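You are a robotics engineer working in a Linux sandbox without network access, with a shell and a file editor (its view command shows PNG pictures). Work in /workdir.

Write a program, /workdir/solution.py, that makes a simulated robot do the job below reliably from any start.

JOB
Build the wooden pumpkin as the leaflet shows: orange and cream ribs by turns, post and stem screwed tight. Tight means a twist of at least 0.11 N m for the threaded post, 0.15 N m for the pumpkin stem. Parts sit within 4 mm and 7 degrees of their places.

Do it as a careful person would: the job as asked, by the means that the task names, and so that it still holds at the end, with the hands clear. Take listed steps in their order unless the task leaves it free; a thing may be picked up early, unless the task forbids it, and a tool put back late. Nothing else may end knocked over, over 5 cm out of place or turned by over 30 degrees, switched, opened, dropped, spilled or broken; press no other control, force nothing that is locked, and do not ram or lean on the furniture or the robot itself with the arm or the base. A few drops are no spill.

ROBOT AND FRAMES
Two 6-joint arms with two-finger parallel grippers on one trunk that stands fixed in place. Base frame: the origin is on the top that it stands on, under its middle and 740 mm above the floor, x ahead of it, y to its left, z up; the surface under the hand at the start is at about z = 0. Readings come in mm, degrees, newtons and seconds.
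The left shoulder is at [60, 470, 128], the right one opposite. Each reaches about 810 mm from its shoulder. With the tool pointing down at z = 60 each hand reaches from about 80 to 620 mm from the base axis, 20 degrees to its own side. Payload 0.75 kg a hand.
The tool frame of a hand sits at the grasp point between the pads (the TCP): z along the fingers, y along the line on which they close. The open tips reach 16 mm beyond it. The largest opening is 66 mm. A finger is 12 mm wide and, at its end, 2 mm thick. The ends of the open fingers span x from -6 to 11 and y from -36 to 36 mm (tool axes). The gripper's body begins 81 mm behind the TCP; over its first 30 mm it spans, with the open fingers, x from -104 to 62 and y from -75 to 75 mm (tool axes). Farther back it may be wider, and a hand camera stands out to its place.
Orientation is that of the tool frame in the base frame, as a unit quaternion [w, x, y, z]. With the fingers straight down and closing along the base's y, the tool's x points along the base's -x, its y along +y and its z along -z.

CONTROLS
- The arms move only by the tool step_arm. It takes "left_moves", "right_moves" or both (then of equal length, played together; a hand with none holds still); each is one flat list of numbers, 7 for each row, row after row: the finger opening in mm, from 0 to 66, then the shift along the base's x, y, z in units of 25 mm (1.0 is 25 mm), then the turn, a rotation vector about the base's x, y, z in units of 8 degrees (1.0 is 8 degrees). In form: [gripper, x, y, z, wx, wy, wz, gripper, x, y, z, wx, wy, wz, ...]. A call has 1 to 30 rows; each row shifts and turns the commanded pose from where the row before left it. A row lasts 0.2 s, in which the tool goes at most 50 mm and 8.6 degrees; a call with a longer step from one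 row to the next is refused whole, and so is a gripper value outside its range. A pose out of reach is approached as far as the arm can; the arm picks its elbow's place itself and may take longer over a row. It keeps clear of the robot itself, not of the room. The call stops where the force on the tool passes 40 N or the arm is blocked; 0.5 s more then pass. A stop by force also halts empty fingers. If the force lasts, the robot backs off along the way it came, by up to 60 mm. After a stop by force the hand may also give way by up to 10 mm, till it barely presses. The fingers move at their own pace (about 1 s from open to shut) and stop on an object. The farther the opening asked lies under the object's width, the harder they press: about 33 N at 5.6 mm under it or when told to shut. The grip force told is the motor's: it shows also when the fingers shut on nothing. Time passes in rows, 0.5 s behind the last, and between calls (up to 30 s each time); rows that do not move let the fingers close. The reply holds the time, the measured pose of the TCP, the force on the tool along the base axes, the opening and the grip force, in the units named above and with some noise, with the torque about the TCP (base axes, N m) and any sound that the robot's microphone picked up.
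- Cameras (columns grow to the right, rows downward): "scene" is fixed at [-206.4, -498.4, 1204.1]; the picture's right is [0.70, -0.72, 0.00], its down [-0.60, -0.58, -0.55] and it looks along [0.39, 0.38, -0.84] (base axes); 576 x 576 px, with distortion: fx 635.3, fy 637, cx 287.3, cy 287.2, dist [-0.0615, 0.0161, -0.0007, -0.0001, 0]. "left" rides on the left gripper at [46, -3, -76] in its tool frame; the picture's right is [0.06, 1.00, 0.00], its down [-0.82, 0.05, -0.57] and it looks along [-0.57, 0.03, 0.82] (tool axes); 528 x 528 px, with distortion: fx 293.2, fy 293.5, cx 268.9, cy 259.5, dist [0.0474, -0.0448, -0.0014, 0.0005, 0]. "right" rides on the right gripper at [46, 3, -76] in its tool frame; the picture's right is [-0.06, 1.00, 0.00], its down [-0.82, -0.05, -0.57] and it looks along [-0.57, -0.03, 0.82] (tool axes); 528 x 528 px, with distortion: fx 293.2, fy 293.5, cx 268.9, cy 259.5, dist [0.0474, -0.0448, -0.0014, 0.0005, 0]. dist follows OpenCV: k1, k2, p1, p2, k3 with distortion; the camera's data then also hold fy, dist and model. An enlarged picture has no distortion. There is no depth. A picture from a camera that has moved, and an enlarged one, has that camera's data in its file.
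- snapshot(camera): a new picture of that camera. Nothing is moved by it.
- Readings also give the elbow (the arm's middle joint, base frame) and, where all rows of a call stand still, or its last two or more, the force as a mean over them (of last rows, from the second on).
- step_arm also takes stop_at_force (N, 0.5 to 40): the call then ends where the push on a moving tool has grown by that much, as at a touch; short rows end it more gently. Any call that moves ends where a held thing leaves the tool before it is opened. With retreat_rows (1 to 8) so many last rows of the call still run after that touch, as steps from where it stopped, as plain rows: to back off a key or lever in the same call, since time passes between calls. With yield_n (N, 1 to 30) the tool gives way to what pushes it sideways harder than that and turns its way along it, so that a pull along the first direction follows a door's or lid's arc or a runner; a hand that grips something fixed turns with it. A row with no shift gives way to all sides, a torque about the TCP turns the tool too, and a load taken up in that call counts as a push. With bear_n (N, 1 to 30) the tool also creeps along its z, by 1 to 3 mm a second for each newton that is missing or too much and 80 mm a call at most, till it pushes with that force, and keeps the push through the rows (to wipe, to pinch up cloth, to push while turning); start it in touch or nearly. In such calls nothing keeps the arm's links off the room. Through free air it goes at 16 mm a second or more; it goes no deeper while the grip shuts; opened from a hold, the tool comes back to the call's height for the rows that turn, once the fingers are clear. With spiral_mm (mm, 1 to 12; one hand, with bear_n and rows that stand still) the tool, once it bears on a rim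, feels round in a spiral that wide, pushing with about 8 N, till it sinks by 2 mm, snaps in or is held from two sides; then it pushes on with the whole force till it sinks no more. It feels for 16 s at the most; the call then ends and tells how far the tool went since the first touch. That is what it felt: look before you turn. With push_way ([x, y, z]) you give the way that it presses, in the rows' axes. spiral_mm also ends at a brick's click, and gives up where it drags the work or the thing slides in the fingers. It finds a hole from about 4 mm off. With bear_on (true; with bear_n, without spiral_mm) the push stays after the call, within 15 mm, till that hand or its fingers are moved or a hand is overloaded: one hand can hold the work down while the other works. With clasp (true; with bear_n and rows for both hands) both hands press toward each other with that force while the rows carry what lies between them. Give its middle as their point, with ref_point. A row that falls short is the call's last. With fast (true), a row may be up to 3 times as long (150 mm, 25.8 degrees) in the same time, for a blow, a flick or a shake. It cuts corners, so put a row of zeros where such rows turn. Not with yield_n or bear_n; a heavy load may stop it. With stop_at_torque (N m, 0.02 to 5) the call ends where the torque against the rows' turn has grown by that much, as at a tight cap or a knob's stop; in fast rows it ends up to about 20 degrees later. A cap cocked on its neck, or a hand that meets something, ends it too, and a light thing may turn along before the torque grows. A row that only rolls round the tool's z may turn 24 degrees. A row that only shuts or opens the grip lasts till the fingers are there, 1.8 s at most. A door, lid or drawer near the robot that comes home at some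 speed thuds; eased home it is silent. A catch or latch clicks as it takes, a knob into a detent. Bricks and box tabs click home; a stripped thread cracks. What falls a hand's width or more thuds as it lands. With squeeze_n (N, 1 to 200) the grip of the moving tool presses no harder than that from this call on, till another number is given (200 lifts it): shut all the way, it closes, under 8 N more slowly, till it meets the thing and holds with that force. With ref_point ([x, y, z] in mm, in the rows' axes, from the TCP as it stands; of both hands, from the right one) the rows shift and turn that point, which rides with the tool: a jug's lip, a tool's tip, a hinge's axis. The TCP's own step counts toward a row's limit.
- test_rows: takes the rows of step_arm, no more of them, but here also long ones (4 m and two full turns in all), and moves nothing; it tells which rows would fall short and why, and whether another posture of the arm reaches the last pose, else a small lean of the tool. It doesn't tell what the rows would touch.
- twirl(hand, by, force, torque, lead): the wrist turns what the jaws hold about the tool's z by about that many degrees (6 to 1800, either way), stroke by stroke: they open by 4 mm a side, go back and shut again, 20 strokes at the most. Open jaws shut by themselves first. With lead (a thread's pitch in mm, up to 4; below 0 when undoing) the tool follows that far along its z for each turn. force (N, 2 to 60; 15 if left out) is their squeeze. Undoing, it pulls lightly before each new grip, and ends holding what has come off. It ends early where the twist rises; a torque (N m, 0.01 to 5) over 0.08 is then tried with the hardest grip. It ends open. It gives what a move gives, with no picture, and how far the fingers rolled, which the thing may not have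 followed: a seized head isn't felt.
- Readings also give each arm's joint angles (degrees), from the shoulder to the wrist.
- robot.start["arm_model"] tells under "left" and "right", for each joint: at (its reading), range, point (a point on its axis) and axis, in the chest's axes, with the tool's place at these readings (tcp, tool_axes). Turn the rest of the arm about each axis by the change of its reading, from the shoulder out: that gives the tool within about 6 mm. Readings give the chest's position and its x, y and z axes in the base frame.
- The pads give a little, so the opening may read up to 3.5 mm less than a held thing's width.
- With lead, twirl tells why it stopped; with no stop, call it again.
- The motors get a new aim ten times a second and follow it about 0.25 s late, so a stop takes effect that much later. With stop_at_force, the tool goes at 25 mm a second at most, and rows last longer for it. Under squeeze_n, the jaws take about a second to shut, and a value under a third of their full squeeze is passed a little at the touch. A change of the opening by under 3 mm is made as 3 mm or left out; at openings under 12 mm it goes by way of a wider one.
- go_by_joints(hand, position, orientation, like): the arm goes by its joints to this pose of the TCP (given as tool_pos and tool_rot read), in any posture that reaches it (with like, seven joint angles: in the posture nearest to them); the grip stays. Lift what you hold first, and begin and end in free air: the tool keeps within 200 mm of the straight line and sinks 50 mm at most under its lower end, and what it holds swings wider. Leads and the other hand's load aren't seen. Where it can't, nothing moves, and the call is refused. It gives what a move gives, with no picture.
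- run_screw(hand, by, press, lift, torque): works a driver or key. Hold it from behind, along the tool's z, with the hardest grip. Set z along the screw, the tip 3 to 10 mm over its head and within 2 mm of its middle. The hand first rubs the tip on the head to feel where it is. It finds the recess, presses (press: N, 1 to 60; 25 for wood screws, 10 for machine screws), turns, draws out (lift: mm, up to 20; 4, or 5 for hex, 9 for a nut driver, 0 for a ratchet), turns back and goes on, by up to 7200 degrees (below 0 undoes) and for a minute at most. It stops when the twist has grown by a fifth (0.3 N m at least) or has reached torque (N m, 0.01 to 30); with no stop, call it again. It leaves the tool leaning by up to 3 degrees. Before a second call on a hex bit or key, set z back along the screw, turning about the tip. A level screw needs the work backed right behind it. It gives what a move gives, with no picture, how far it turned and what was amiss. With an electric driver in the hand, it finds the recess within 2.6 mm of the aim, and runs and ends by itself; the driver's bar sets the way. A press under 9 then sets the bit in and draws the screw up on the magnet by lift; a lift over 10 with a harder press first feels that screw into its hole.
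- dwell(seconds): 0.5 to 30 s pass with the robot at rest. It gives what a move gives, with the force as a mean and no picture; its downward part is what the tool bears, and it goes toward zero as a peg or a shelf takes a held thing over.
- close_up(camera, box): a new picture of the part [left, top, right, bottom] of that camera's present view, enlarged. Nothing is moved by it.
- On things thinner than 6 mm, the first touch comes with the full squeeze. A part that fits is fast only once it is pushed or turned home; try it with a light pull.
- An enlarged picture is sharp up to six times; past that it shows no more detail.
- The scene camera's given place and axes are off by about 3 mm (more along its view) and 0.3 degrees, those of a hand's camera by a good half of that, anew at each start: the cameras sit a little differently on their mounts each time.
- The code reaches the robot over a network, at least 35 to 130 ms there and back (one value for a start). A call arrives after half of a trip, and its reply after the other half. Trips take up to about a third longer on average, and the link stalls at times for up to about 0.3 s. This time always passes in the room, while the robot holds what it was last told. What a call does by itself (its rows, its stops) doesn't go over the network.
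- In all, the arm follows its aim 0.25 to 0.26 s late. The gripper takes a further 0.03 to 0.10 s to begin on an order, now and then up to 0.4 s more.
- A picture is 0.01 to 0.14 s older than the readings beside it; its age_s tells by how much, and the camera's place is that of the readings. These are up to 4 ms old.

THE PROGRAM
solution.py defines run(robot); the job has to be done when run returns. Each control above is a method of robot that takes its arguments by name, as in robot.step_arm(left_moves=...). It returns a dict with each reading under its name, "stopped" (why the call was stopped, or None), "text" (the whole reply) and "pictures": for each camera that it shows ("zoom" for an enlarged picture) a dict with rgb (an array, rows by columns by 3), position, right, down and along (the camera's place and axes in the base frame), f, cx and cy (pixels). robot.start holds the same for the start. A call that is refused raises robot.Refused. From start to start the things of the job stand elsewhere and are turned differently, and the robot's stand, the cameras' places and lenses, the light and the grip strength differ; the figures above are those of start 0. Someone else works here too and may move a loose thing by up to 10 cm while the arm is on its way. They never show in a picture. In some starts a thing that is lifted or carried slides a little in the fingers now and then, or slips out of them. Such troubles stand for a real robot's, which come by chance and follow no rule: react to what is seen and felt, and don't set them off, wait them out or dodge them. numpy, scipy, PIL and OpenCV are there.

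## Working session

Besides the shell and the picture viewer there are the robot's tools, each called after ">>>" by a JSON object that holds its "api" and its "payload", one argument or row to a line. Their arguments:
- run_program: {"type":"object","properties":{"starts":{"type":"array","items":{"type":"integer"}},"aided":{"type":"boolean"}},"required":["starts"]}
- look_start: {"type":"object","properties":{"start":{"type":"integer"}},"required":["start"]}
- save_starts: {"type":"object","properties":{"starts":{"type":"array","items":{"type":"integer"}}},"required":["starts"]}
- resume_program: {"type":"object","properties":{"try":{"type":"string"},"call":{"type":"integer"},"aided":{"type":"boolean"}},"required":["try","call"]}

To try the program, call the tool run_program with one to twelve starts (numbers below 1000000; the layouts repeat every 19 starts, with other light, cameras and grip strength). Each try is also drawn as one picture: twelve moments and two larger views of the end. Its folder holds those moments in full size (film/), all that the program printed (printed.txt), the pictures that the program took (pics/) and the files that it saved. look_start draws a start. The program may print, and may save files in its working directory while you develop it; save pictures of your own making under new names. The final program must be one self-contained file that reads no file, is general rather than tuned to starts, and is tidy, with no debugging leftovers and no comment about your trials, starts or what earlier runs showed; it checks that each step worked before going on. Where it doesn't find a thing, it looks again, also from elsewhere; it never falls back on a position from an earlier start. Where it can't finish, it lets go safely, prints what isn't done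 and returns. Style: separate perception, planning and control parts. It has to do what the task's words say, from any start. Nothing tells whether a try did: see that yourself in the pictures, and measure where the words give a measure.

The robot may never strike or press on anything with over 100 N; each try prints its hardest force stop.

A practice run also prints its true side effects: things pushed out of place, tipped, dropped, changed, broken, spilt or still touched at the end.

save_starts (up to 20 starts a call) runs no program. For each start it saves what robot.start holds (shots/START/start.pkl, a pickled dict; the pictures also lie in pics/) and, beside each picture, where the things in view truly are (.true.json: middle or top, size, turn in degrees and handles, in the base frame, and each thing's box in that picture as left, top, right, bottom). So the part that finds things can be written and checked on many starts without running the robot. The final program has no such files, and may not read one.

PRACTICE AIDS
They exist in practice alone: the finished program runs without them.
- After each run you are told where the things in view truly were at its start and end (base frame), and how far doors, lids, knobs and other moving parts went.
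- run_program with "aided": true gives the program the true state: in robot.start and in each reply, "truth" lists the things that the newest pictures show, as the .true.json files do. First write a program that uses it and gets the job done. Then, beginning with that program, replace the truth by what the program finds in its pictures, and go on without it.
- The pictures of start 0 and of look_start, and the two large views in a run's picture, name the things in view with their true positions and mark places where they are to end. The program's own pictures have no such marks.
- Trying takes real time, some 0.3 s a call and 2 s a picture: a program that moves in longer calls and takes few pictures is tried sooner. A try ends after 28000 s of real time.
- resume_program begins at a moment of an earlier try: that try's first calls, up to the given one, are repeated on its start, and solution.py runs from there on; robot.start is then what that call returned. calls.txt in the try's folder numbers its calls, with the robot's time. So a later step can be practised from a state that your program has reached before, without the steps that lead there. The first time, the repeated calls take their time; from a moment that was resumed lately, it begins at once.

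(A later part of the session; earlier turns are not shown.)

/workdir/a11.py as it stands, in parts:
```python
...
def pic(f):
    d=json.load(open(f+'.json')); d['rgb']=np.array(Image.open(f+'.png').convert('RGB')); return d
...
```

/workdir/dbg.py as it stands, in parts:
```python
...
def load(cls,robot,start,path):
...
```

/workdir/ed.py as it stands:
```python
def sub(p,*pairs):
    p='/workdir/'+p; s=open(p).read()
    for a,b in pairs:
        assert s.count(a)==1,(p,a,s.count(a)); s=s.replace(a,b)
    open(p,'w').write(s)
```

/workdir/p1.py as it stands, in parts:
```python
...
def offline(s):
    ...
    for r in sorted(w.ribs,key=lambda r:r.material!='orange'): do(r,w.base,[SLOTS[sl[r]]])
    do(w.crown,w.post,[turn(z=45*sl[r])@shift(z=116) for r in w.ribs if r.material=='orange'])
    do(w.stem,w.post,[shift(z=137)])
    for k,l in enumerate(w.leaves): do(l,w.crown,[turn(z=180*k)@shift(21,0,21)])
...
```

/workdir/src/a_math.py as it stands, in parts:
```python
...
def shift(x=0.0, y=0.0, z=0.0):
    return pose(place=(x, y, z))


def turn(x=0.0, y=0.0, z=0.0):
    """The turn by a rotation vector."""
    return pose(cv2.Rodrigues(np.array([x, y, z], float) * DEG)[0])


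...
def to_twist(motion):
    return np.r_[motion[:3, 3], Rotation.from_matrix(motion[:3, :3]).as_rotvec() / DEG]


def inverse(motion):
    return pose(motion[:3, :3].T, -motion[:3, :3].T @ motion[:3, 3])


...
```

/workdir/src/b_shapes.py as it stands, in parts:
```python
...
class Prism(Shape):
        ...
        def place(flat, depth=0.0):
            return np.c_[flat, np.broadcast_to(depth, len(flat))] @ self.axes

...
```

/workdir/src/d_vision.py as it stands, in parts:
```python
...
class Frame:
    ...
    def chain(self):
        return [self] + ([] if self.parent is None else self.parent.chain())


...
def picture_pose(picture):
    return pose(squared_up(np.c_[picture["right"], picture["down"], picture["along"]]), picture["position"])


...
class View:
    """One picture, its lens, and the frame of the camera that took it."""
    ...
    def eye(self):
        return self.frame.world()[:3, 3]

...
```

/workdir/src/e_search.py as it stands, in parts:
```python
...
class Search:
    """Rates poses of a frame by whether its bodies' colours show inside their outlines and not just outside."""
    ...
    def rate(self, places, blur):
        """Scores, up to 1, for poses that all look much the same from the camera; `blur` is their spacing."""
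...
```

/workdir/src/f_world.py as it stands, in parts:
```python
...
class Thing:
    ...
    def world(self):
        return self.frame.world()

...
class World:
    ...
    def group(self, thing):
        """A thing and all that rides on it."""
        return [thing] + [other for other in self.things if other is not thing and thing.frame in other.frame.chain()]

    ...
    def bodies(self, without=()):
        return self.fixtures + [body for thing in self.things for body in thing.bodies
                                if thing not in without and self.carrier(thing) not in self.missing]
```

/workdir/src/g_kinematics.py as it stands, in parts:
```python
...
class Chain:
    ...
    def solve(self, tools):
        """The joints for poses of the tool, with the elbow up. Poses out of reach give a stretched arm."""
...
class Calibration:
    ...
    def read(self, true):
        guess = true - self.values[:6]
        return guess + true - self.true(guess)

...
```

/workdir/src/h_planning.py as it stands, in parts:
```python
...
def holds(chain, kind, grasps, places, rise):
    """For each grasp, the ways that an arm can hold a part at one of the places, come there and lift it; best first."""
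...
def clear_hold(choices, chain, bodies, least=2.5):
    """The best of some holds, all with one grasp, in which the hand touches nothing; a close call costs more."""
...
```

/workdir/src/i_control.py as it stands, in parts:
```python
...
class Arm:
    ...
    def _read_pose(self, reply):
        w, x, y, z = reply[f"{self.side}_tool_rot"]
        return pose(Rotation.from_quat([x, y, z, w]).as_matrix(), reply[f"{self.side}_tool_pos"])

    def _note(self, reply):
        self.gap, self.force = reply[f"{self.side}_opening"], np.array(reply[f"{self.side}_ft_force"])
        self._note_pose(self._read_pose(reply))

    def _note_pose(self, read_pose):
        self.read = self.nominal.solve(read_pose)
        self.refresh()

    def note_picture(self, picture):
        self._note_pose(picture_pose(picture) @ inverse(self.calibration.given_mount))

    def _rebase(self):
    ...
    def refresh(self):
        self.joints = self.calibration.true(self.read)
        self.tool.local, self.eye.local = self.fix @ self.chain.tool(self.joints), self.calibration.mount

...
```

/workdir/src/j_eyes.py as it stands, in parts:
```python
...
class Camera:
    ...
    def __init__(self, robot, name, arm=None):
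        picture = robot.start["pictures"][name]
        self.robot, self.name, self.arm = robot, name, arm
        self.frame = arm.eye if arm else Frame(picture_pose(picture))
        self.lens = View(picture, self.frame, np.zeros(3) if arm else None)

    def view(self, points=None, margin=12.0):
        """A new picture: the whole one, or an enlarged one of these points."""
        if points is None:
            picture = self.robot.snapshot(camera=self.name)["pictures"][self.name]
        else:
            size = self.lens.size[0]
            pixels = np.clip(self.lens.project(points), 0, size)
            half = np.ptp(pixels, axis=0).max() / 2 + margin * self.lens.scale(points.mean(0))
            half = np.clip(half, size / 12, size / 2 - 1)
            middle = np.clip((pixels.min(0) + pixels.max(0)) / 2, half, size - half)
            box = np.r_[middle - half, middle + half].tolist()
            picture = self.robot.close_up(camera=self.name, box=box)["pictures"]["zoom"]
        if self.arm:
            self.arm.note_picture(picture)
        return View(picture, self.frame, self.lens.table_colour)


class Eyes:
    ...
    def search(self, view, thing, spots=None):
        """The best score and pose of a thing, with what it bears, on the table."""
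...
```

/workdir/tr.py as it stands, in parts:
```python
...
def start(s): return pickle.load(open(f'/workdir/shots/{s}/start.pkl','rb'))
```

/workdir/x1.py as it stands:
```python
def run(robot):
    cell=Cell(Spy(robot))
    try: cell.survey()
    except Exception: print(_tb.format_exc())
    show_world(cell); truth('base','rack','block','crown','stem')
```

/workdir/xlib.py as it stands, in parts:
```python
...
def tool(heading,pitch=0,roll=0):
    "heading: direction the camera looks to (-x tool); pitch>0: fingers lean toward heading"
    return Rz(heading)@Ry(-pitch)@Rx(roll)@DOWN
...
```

```bash
cd /workdir; cat > a16.py <<'E'
from p1 import *
for s in (0,2,3,5):
    c=offline(s); A={a.side:a for a in c.arms}
    C=pickle.load(open(f'runs/030_start{s}/creeps.pkl','rb'))
    for side in A:
        M=[];Y=[];ang=[]
        for a,b in zip(C,C[1:]):
            if a[1]==b[1]==side and 3<=b[0]-a[0]<=4 and np.allclose(a[5],b[3]):
                ch=A[side].nominal; T,U=ch.tool(a[6]),ch.tool(b[4]); M.append(np.c_[T[:3,:3],np.eye(3)]); Y.append(U[:3,3]-T[:3,3]); ang.append(to_twist(inverse(T)@U)[3:])
        M=np.concatenate(M);Y=np.concatenate(Y); x=np.linalg.solve(M.T@M+0.01*np.eye(6),M.T@Y)
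        print(s,side,len(ang),'m',A[side].calibration.given_mount[:3,3]+x[:3],'b',x[3:],'res',(Y-M@x).reshape(-1,3).std(0),np.abs(Y-M@x).max().round(2),'ang',np.mean(ang,0),np.std(ang,0))
E
python a16.py; grep -rn "snapshot" x1.py x2.py xlib.py | head -3; python - <<'E'
import pickle
st=pickle.load(open('/workdir/shots/0/start.pkl','rb')); print([k for k in st]); print(st['left_tool_pos'],st['arm_model']['left']['tcp'],st['right_tool_pos'],st['arm_model']['right']['tcp'],st['chest position'])
for s in (2,3,5):
    st=pickle.load(open(f'/workdir/shots/{s}/start.pkl','rb'));print(st['left_tool_pos'],st['arm_model']['left']['tcp'],st['right_tool_pos'],st['arm_model']['right']['tcp'],st['chest position'])
E
```

```text
0 left 20 m [ 46.4   -2.61 -75.9 ] b [1.43 0.91 0.43] res [0.13 0.09 0.21] 0.43 ang [-0.17 -0.09  0.01] [0.07 0.07 0.04]
0 right 6 m [ 46.43   3.04 -76.24] b [-0.17  0.11  0.34] res [0.08 0.08 0.09] 0.13 ang [-0.08  0.01 -0.01] [0.09 0.07 0.04]
2 left 13 m [ 46.4   -2.77 -76.29] b [-0.93  0.63 -0.11] res [0.12 0.12 0.12] 0.27 ang [ 0.05  0.   -0.02] [0.05 0.05 0.05]
2 right 7 m [ 46.52   2.93 -76.11] b [-0.08 -0.14  0.27] res [0.12 0.17 0.13] 0.34 ang [ 0.03  0.03 -0.02] [0.03 0.04 0.02]
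3 left 20 m [ 46.46  -2.85 -76.01] b [-1.23  0.48  0.09] res [0.15 0.17 0.17] 0.44 ang [ 0.16  0.05 -0.06] [0.07 0.04 0.04]
3 right 7 m [ 46.6    2.65 -75.66] b [-0.08 -0.19  0.85] res [0.13 0.08 0.16] 0.27 ang [ 0.04 -0.03 -0.03] [0.05 0.04 0.04]
5 left 12 m [ 46.64  -2.86 -75.85] b [-0.84 -0.12  0.21] res [0.12 0.16 0.13] 0.33 ang [ 0.05  0.07 -0.03] [0.08 0.04 0.03]
5 right 13 m [ 46.51   2.82 -76.19] b [ 0.15 -0.26  0.18] res [0.17 0.15 0.11] 0.35 ang [-0.02  0.05  0.02] [0.05 0.05 0.03]
xlib.py:44:        r=s.call('snapshot',camera=cam) if box is None else s.call('close_up',camera=cam,box=[float(b) for b in box])
['stopped', 'text', 'clock', 'left_tool_pos', 'left_tool_rot', 'left_ft_force', 'left_ft_torque', 'left_opening', 'left_finger_force', 'left_joint angles', 'left_elbow', 'right_tool_pos', 'right_tool_rot', 'right_ft_force', 'right_ft_torque', 'right_opening', 'right_finger_force', 'right_joint angles', 'right_elbow', 'chest position', 'chest axes', 'pictures', 'arm_model']
[410.7, 432.3, 245.1] [410.7, 432.0, 117.0] [287.3, -0.1, 220.3] [287.3, -0.2, 92.2] [-0.1, 0.1, 127.9]
[302.2, 290.6, 301.0] [302.2, 290.4, 173.2] [394.8, -470.3, 202.0] [394.8, -470.2, 74.1] [-0.1, 0.2, 128.1]
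[318.7, 356.7, 262.2] [318.6, 356.6, 134.3] [394.8, -469.6, 202.4] [394.6, -469.7, 74.3] [-0.0, 0.2, 128.0]
[312.3, 397.0, 281.4] [312.4, 396.8, 153.2] [287.4, 4.2, 219.9] [287.4, 4.2, 91.9] [0.0, 0.2, 128.2]
```

```bash
cd /workdir; python - <<'E'
from ed import sub
sub('src/i_control.py',('''        self._note_pose(self._read_pose(reply))

    def _note_pose(self, read_pose):
        self.read = self.nominal.solve(read_pose)
        self.refresh()

    def note_picture(self, picture):
        self._note_pose(picture_pose(picture) @ inverse(self.calibration.given_mount))
''','''        self.read = self.nominal.solve(self._read_pose(reply))
        self.refresh()
'''))
sub('src/j_eyes.py',('''        if self.arm:
            self.arm.note_picture(picture)
''',''),("self.robot, self.name, self.arm = robot, name, arm","self.robot, self.name = robot, name"))
E
cat > a15.py <<'E'
from p1 import *
from a11 import pic,ov,Image
c=offline(10); w=c.world; b=w.holders[2]
for a in c.arms: a.read=np.array([a.chain.outward*30,-15,85,0,100,0.]); a.refresh()
v=View(pic(sorted(glob.glob('runs/031_start10/pics/*_scene.png'))[-1][:-4]),c.eyes.scene.frame,c.eyes.scene.lens.table_colour)
w.missing.append(b)
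P=Search.polish
def pol(s,place,*a,**k):
    r=P(s,place,*a,**k); print(to_twist(place),s.rate(place[None],6.6),r[0],to_twist(r[1])); return r
Search.polish=pol
sc,pl=c.eyes.search(v,b); print(sc,to_twist(pl))
S=Search(v,b.frame,[m.body for m in w.group(b)]); T=shift(196,-315)@turn(z=-143)
for blur in (1,3,6.6): print(blur,S.rate(T[None],blur),[Search(v,b.frame,[m.body]).rate(T[None],blur) for m in w.group(b)])
print('stem plan')
exec(open('dbg.py').read())
class RR: start=pickle.load(open('shots/2/start.pkl','rb')); Refused=Exception
c=load(Job,RR(),2,'runs/030_start2/crown.pkl'); w=c.world; part=w.stem; kind=part.kind
print(to_twist(part.world()),to_twist(w.post.world()),to_twist(w.crown.world()))
for arm in c.arms:
    picks = holds(arm.chain, kind, kind.grasps, [part.world()], 30); puts = holds(arm.chain, kind, kind.grasps, [w.post.world()@shift(z=139)], kind.depth + 16)
    print([(len(a),len(b),clear_hold(a,arm.chain,w.bodies()) is not None,clear_hold(b,arm.chain,w.bodies()) is not None) for a,b in zip(picks,puts)][::2])
E
python a15.py; grep -n 'stem' runs/030_start2/printed.txt | head -4 | cut -c1-200
```

```text
[ 194.23 -313.31    0.      0.      0.     36.  ] [0.26] 0.24789204583906005 [ 195.54 -315.88    0.      0.      0.     36.  ]
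[ 194.23 -313.31    0.     -0.     -0.   -144.  ] [0.24] 0.2312419105313283 [ 195.54 -315.92    0.     -0.     -0.   -144.  ]
[ 413.55 -449.07    0.     -0.     -0.   -132.  ] [0.22] 0.2120676024241028 [ 414.79 -447.84    0.     -0.     -0.   -127.5 ]
[ 476.21 -344.64    0.      0.      0.     72.  ] [0.22] 0.2256195974452988 [ 473.61 -339.14    0.      0.      0.     67.5 ]
[ 444.88 -396.85    0.      0.      0.     60.  ] [0.22] 0.2076563815537743 [ 446.18 -396.99    0.      0.      0.     55.5 ]
0.24789204583906005 [ 195.54 -315.88    0.      0.      0.     36.  ]
1 [0.57] [array([0.71]), array([0.52]), array([0.47])]
3 [0.57] [array([0.71]), array([0.52]), array([0.47])]
6.6 [0.59] [array([0.74]), array([0.55]), array([0.47])]
stem plan
[ 327.13 -222.1    12.59   63.24   79.94  -57.19] [253.83 -65.31  25.18  -0.08   0.09   6.53] [253.03 -65.31 142.77   0.77   1.35 149.64]
[(0, 0, False, False), (0, 0, False, False), (0, 5, False, True), (0, 5, False, True), (0, 4, False, False), (0, 5, False, True), (0, 5, False, False), (0, 5, False, False)]
[(23, 23, False, True), (23, 23, False, True), (23, 16, False, True), (17, 9, False, True), (10, 7, False, False), (9, 6, False, True), (7, 6, False, False), (7, 5, False, False)]
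3:[  9     9s cpu  16]   fit f0009_3 stem:0.66 | stem[-0.  -0.3 -2.1  1.7 -0.   0. ]
43:[ 44   108s cpu  25]   fit f0044_33 stem:0.68 | stem[-0.  -5.7  1.5  0.2  0.   0. ]
264:    c.mount(w.stem,w.post,[shift(z=CROWN_SEAT+21)]); dump(c,'stem'); c.tighten(w.stem,w.post,shift(z=CROWN_SEAT+21),STEM_TWIST); dump(c,'tight')
268:<run_path>.Trouble: no hand can take the stem to its place
```

```bash
cd /workdir; for s in 3 5; do echo start $s; awk '/pick .* crown/{f=1} f' runs/030_start$s/printed.txt | grep -E 'crown\[|stroke|SEATED|CHECK|release' | sed -E 's/.*(\[ *[0-9]+) +[0-9]+s cpu *[0-9]+\].* (crown\[[^]]*\]).*/\1 \2/' | cut -c1-130; done; awk '/pick .* crown/{f=1} f' runs/027_start1/printed.txt | grep -E 'crown\[|stroke|SEATED|CHECK|release' | sed -E 's/.*(\[ *[0-9]+) +[0-9]+s cpu *[0-9]+\].* (crown\[[^]]*\]).*/\1 \2/' | cut -c1-130
```

```text
start 3
[837 crown[ 2.6 -0.9 -0.   0.   0.   4. ]
[839 crown[-1.5  1.4  0.  -0.   0.  -2.4]
[889  1049s cpu  70] release left post
[895 crown[ 0.   0.3 -0.3  0.4  0.8  1.6]
[895  1054s cpu  71]    SEATED crown [ 0.01  0.34 -0.32  0.37  0.77  1.56]
[895  1054s cpu  71] CHECKPOINT crown call 895
[937  1109s cpu  75] release right post
[943  1114s cpu  75]    SEATED stem [ 0.24  0.05 -0.71  0.27  0.62  0.  ]
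[943  1114s cpu  75] CHECKPOINT stem call 943
[945 crown[ 0.2  0.1 -0.3 -1.  -0.3 -0. ]
[947 crown[ 0.3  0.  -0.1  0.2 -1.  -1.5]
[963 crown[-0.3 -0.1  0.2 -0.4  0.9  0.5]
[985  1160s cpu  77]    stroke 0.057 friction 0.091 calls 17 gap 22.5
[991 crown[-0.1 -0.1  0.1 -0.2  0.4  1. ]
[1010  1189s cpu  78]    stroke 0.041 friction 0.091 calls 16 gap 22.5
[1036  1219s cpu  79]    stroke 0.053 friction 0.091 calls 17 gap 22.5
[1062  1248s cpu  80]    stroke 0.066 friction 0.091 calls 17 gap 22.7
[1082  1272s cpu  81]    stroke 0.241 friction 0.091 calls 10 gap 22.9
[1087 crown[ 0.3 -0.1 -0.2 -0.8 -0.7 -5.4]
[1087  1274s cpu  82]    SEATED stem [-0.33 -0.14  0.63  0.66 -0.59 -0.  ]
[1087  1274s cpu  82] CHECKPOINT tight call 1087
[1112 crown[-0.1 -0.1  0.3  0.2  0.2 -2.9]
[1138 crown[-0.  -0.  -0.2 -0.2  1.   0.1]
[1138  1332s cpu  87] release right crown
[1144 crown[ 0.1  0.1  0.1 -0.1  0.2  0.7]
[1144  1337s cpu  87]    SEATED leaf [-0.34 -0.83  0.66  0.18  1.69 -1.71]
[1201 crown[-0.1  0.1  0.1  0.1  0.6 -0.3]
[1201  1394s cpu  94] release right crown
[1207  1399s cpu  95]    SEATED leaf [-0.01  0.85  0.09  0.63  3.09 -0.53]
start 5
[760 crown[-0.2 -0.5  0.  -0.   0.   2.3]
[762 crown[ 0.4  0.6  0.  -0.   0.   0.3]
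[817  1003s cpu  69] release left post
[823 crown[-0.4  0.4 -0.2  0.1 -0.1  1.2]
[823  1008s cpu  69]    SEATED crown [-0.42  0.37 -0.15  0.15 -0.08  1.21]
[823  1008s cpu  69] CHECKPOINT crown call 823
[847 crown[ 0.4 -0.2  0.   0.  -0.1 -1.9]
[875  1070s cpu  75] release right post
[881  1075s cpu  75]    SEATED stem [ 0.31  0.18 -0.55 -1.56  0.33  0.  ]
[881  1075s cpu  75] CHECKPOINT stem call 881
[884 crown[ 0.   0.4 -0.  -0.4 -0.4  1.4]
[886 crown[ 0.2 -0.4 -0.8  0.3 -0.6  1.9]
[906 crown[-0.   0.   0.2 -0.1  0.3 -1.3]
[930  1134s cpu  77]    stroke 0.046 friction 0.09 calls 17 gap 22.4
[957  1164s cpu  78]    stroke 0.054 friction 0.09 calls 17 gap 22.4
[982  1192s cpu  79]    stroke 0.072 friction 0.09 calls 16 gap 22.4
[1006  1220s cpu  80]    stroke 0.048 friction 0.09 calls 17 gap 22.7
[1027  1242s cpu  81]    stroke 0.155 friction 0.09 calls 14 gap 22.4
[1032 crown[ 0.1  0.1 -0.2  0.6 -1.   0.4]
[1040  1253s cpu  81]    stroke 0.181 friction 0.09 calls 6 gap 22.7
[1046 crown[-0.   0.   0.1  0.5  0.2 -1.4]
[1052  1262s cpu  82]    stroke 0.223 friction 0.09 calls 2 gap 22.4
[1057 crown[ 0.  -0.   0.   0.1 -0.2 -6.2]
[1057  1265s cpu  83]    SEATED stem [ 0.46  0.1   0.01 -0.91 -0.46 -0.  ]
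[1057  1265s cpu  83] CHECKPOINT tight call 1057
[1086 crown[-0.3 -0.1  0.1  0.3 -0.  -1. ]
[1098 crown[ 0.  -0.1 -0.1 -0.1  0.1 -0.7]
[1112 crown[-0.1  0.  -0.  -0.3  0.6 -0.7]
[1112  1332s cpu  87] release right crown
[1118 crown[ 0.1  0.1 -0.   0.8  0.7  0.4]
[1118  1336s cpu  88]    SEATED leaf [-0.34 -0.25  1.06 -1.19  2.23  0.53]
[1142 crown[ 0.3  0.3 -0.1 -0.1  0.7  1.4]
[1152 crown[ 0.   0.  -0.   0.   0.8  0.3]
[1162 crown[ 0.1 -0.1  0.  -0.1  0.7 -0. ]
[1176  1400s cpu  93] release right crown
[1182  1404s cpu  94]    SEATED leaf [ 0.13  0.11  0.15  0.33  2.86 -0.68]
[781 crown[-0.6 -1.9 -0.   0.   0.  -0.1]
[783 crown[ 0.9  0.2 -0.  -0.  -0.  -0.2]
[835  1018s cpu  58] release left post
[841 crown[-0.3 -0.8 -0.4 -0.   0.7 -3.3]
[841  1024s cpu  58] CHECKPOINT crown call 841
[865 crown[ 0.6  0.  -0.5  0.  -0.6 -0.6]
[873 crown[-0.1 -0.  -0.1 -0.1 -0.7 -0. ]
[879 crown[ 0.   0.   0.1  0.  -1.  -0.1]
[889 crown[ 0.1 -0.2  0.5  0.1 -1.  -0.1]
[889  1083s cpu  63] release right post
[895  1089s cpu  64] CHECKPOINT stem call 895
[897 crown[ 0.1  0.3 -0.6  0.5 -0.   0. ]
[899 crown[ 0.1 -0.6 -0.5 -0.2 -0.7  0.6]
[912 crown[ 0.1  0.2  0.6  0.6 -0.  -0.5]
[1046 crown[ 0.  -0.  -0.3  0.5 -1.  -0.2]
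```

```bash
cd /workdir; grep -h SEATED runs/030_start*/printed.txt | python -c "
import sys,re,numpy as np,collections
np.set_printoptions(precision=1,suppress=True)
d=collections.defaultdict(list)
for l in sys.stdin:
    m=re.search(r'(NOT-)?SEATED (.*) \[(.*)\]',l); d[m[2].split()[-1]].append([float(x) for x in m[3].split()])
    if m[1]: print(l.strip())
for k,v in d.items(): v=np.array(v); print(k,len(v),v.mean(0),np.abs(v).max(0))
"; sed -i 's/shift(z=116)/shift(z=122)/; s/shift(z=137)/shift(z=139)/; s/shift(z=122)/shift(z=118)/' p1.py; (python p1.py 0 2 4 6 8 10 12 14 16 18 > /tmp/p_a.txt &  python p1.py 1 3 5 7 9 11 13 15 17 > /tmp/p_b.txt; wait); cat /tmp/p_a.txt /tmp/p_b.txt | cut -c1-250
```

```text
[866  1026s cpu  69]    NOT-SEATED crown [ 0.65  0.75 -0.41  1.   -0.18  8.12]
post 8 [-0.   0.3  0.2  0.1  0.1  0. ] [0.4 1.4 0.7 0.5 0.3 0. ]
rib 32 [-0.1 -0.   0.5 -0.1 -0.  -0. ] [1.6 1.  1.3 1.9 0.8 1. ]
crown 3 [ 0.1  0.5 -0.3  0.5  0.2  3.6] [0.7 0.8 0.4 1.  0.8 8.1]
stem 4 [ 0.2  0.  -0.2 -0.4 -0.   0. ] [0.5 0.2 0.7 1.6 0.6 0. ]
leaf 4 [-0.1 -0.   0.5 -0.   2.5 -0.6] [0.3 0.8 1.1 1.2 3.1 1.7]
start 0 [248.  -5.] missing ['leaf block']
post:l1.0/10 [1.4, 1.3] o:l0.6/10 o:l1.9/20 o:r0.7/10 o:r1.7/20 c:l1.3/0 c:l0.9/10 c:r0.7/10 c:r1.8/20 crown:l3.0/15 stem:r1.8/30 [1.4, 1.3] leaf:? leaf:? 1s
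start 2 [260. -64.] missing ['leaf block']
post:l1.2/20 [inf, 0.5] o:l2.8/0 o:l0.5/10 o:r0.7/10 o:r0.5/0 c:l1.1/10 c:l4.8/30 c:r1.3/10 c:r1.0/0 crown:l4.2/30 stem:r0.5/0 [inf, 0.5] leaf:? leaf:? 1s
start 4 [226. -47.] missing ['leaf block']
post:l1.5/20 [2.5, 1.5] o:l3.8/20 o:l0.8/20 o:r0.8/10 o:r2.9/10 c:l0.8/10 c:l2.7/10 c:r0.4/10 c:r2.2/10 crown:l3.6/15 stem:r1.2/20 [inf, 1.5] leaf:? leaf:? 1s
start 6 [229. -83.] missing ['short rack']
post:l1.9/20 [inf, 1.0] o:l1.0/20 o:l3.7/30 o:? o:? c:l5.3/30 c:l1.8/20 c:? c:? crown:l4.4/15 stem:r2.0/30 [inf, 1.0] leaf:r2.1/0 leaf:r1.1/10 0s
start 8 [234. -21.] missing ['long rack']
post:? [2.0, 1.5] o:? o:? o:r1.8/0 o:r1.8/20 c:? c:? c:r1.0/10 c:r1.2/10 crown:l3.3/15 stem:r1.4/10 [inf, 1.5] leaf:r0.6/10 leaf:r2.1/20 1s
start 10 [249. -43.] missing ['short rack']
post:l1.2/20 [2.2, 0.9] o:l1.6/0 o:l2.0/10 o:? o:? c:l3.1/20 c:l2.8/10 c:? c:? crown:l3.8/30 stem:r0.9/10 [inf, 0.9] leaf:r1.6/0 leaf:r1.2/10 0s
start 12 [236. -41.] missing ['leaf block']
post:l1.5/20 [2.1, 1.3] o:l0.7/10 o:l3.0/10 o:r1.5/10 o:r0.7/0 c:l1.5/0 c:l2.2/0 c:r0.4/10 c:r1.5/20 crown:l3.4/15 stem:r1.1/10 [inf, 1.3] leaf:? leaf:? 0s
start 14 [191. -55.] missing ['leaf block']
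post:l2.0/30 [inf, 2.6] o:Noneinf/0 o:l1.4/20 o:r2.7/0 o:r0.8/10 c:l1.1/20 c:l4.7/30 c:Noneinf/0 c:r0.6/10 crown:l4.3/30 stem:r1.4/30 [inf, 2.6] leaf:? leaf:? 0s
start 16 [278. -58.] missing ['long rack']
post:? [inf, 0.3] o:? o:? o:r1.3/0 o:r0.7/10 c:? c:? c:r0.2/0 c:r0.7/0 crown:l3.6/15 stem:r0.5/0 [inf, 0.3] leaf:r0.2/0 leaf:r1.3/20 0s
start 18 [188.  44.] missing ['leaf block']
post:l1.4/20 [2.8, inf] o:l3.9/30 o:l0.9/20 o:r1.6/20 o:r3.6/30 c:l3.4/20 c:l0.9/10 c:r1.5/20 c:r5.2/30 crown:l3.4/30 stem:r2.2/30 [2.8, inf] leaf:? leaf:? 0s
start 1 [252. -18.] missing ['leaf block']
post:l0.9/20 [1.4, 1.1] o:l1.9/20 o:l0.7/20 o:r1.2/0 o:r0.6/10 c:l0.5/10 c:l1.9/10 c:r0.7/0 c:r1.5/20 crown:l3.6/30 stem:r1.0/10 [inf, 1.1] leaf:? leaf:? 0s
start 3 [241. -21.] missing ['leaf block']
post:l1.0/20 [1.8, 1.3] o:l0.9/10 o:l2.2/10 o:r1.7/20 o:r0.4/10 c:l2.3/20 c:l1.0/10 c:r0.9/10 c:r1.0/10 crown:l3.8/30 stem:r1.5/10 [inf, 1.3] leaf:? leaf:? 1s
start 5 [212. -77.] missing ['leaf block']
post:l2.2/30 [inf, 1.5] o:l0.9/20 o:l4.6/30 o:r0.6/10 o:r3.3/10 c:l6.9/30 c:l1.9/20 c:r1.1/10 c:r2.4/20 crown:l4.9/30 stem:r1.3/20 [inf, 1.5] leaf:? leaf:? 1s
start 7 [259. -73.] missing ['long rack']
post:? [inf, 0.5] o:? o:? o:r1.0/0 o:r1.2/10 c:? c:? c:r0.7/10 c:r0.5/0 crown:l4.2/30 stem:r1.6/30 [inf, 0.5] leaf:r0.3/0 leaf:r1.7/20 0s
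start 9 [243. -28.] missing ['short rack']
post:l1.3/20 [1.8, 1.2] o:l0.6/10 o:l2.3/10 o:? o:? c:l2.3/20 c:l2.2/10 c:? c:? crown:l3.2/15 stem:r1.1/10 [inf, 1.2] leaf:r2.1/0 leaf:r1.5/10 1s
start 11 [252.  -4.] missing ['short rack']
post:l0.9/20 [1.3, 1.2] o:l0.8/10 o:l1.0/10 o:? o:? c:l1.6/20 c:l2.3/10 c:? c:? crown:l3.2/15 stem:r1.3/10 [1.3, 1.2] leaf:r2.3/10 leaf:r1.7/10 1s
start 13 [215. -22.] missing ['leaf block']
post:l1.5/20 [2.6, 2.1] o:l2.5/30 o:l1.2/20 o:r1.4/20 o:r0.9/10 c:l0.9/10 c:l2.9/20 c:r2.8/10 c:r0.5/10 crown:l3.5/30 stem:r1.4/20 [2.6, 2.1] leaf:? leaf:? 1s
start 15 [262. -48.] missing []
post:l1.1/20 [inf, 0.6] o:l5.2/20 o:l1.5/0 o:r1.3/0 o:r1.3/10 c:l2.2/10 c:l0.4/10 c:r0.6/0 c:r0.6/0 crown:l3.7/15 stem:r0.8/10 [inf, 0.6] leaf:r0.9/10 leaf:r1.6/20 1s
start 17 [258.  -1.] missing ['long rack']
post:? [1.1, 1.1] o:? o:? o:r1.7/10 o:r2.0/10 c:? c:? c:r1.3/10 c:r0.6/0 crown:l3.0/15 stem:r1.0/10 [1.1, 1.1] leaf:r1.1/0 leaf:r2.3/20 1s
```

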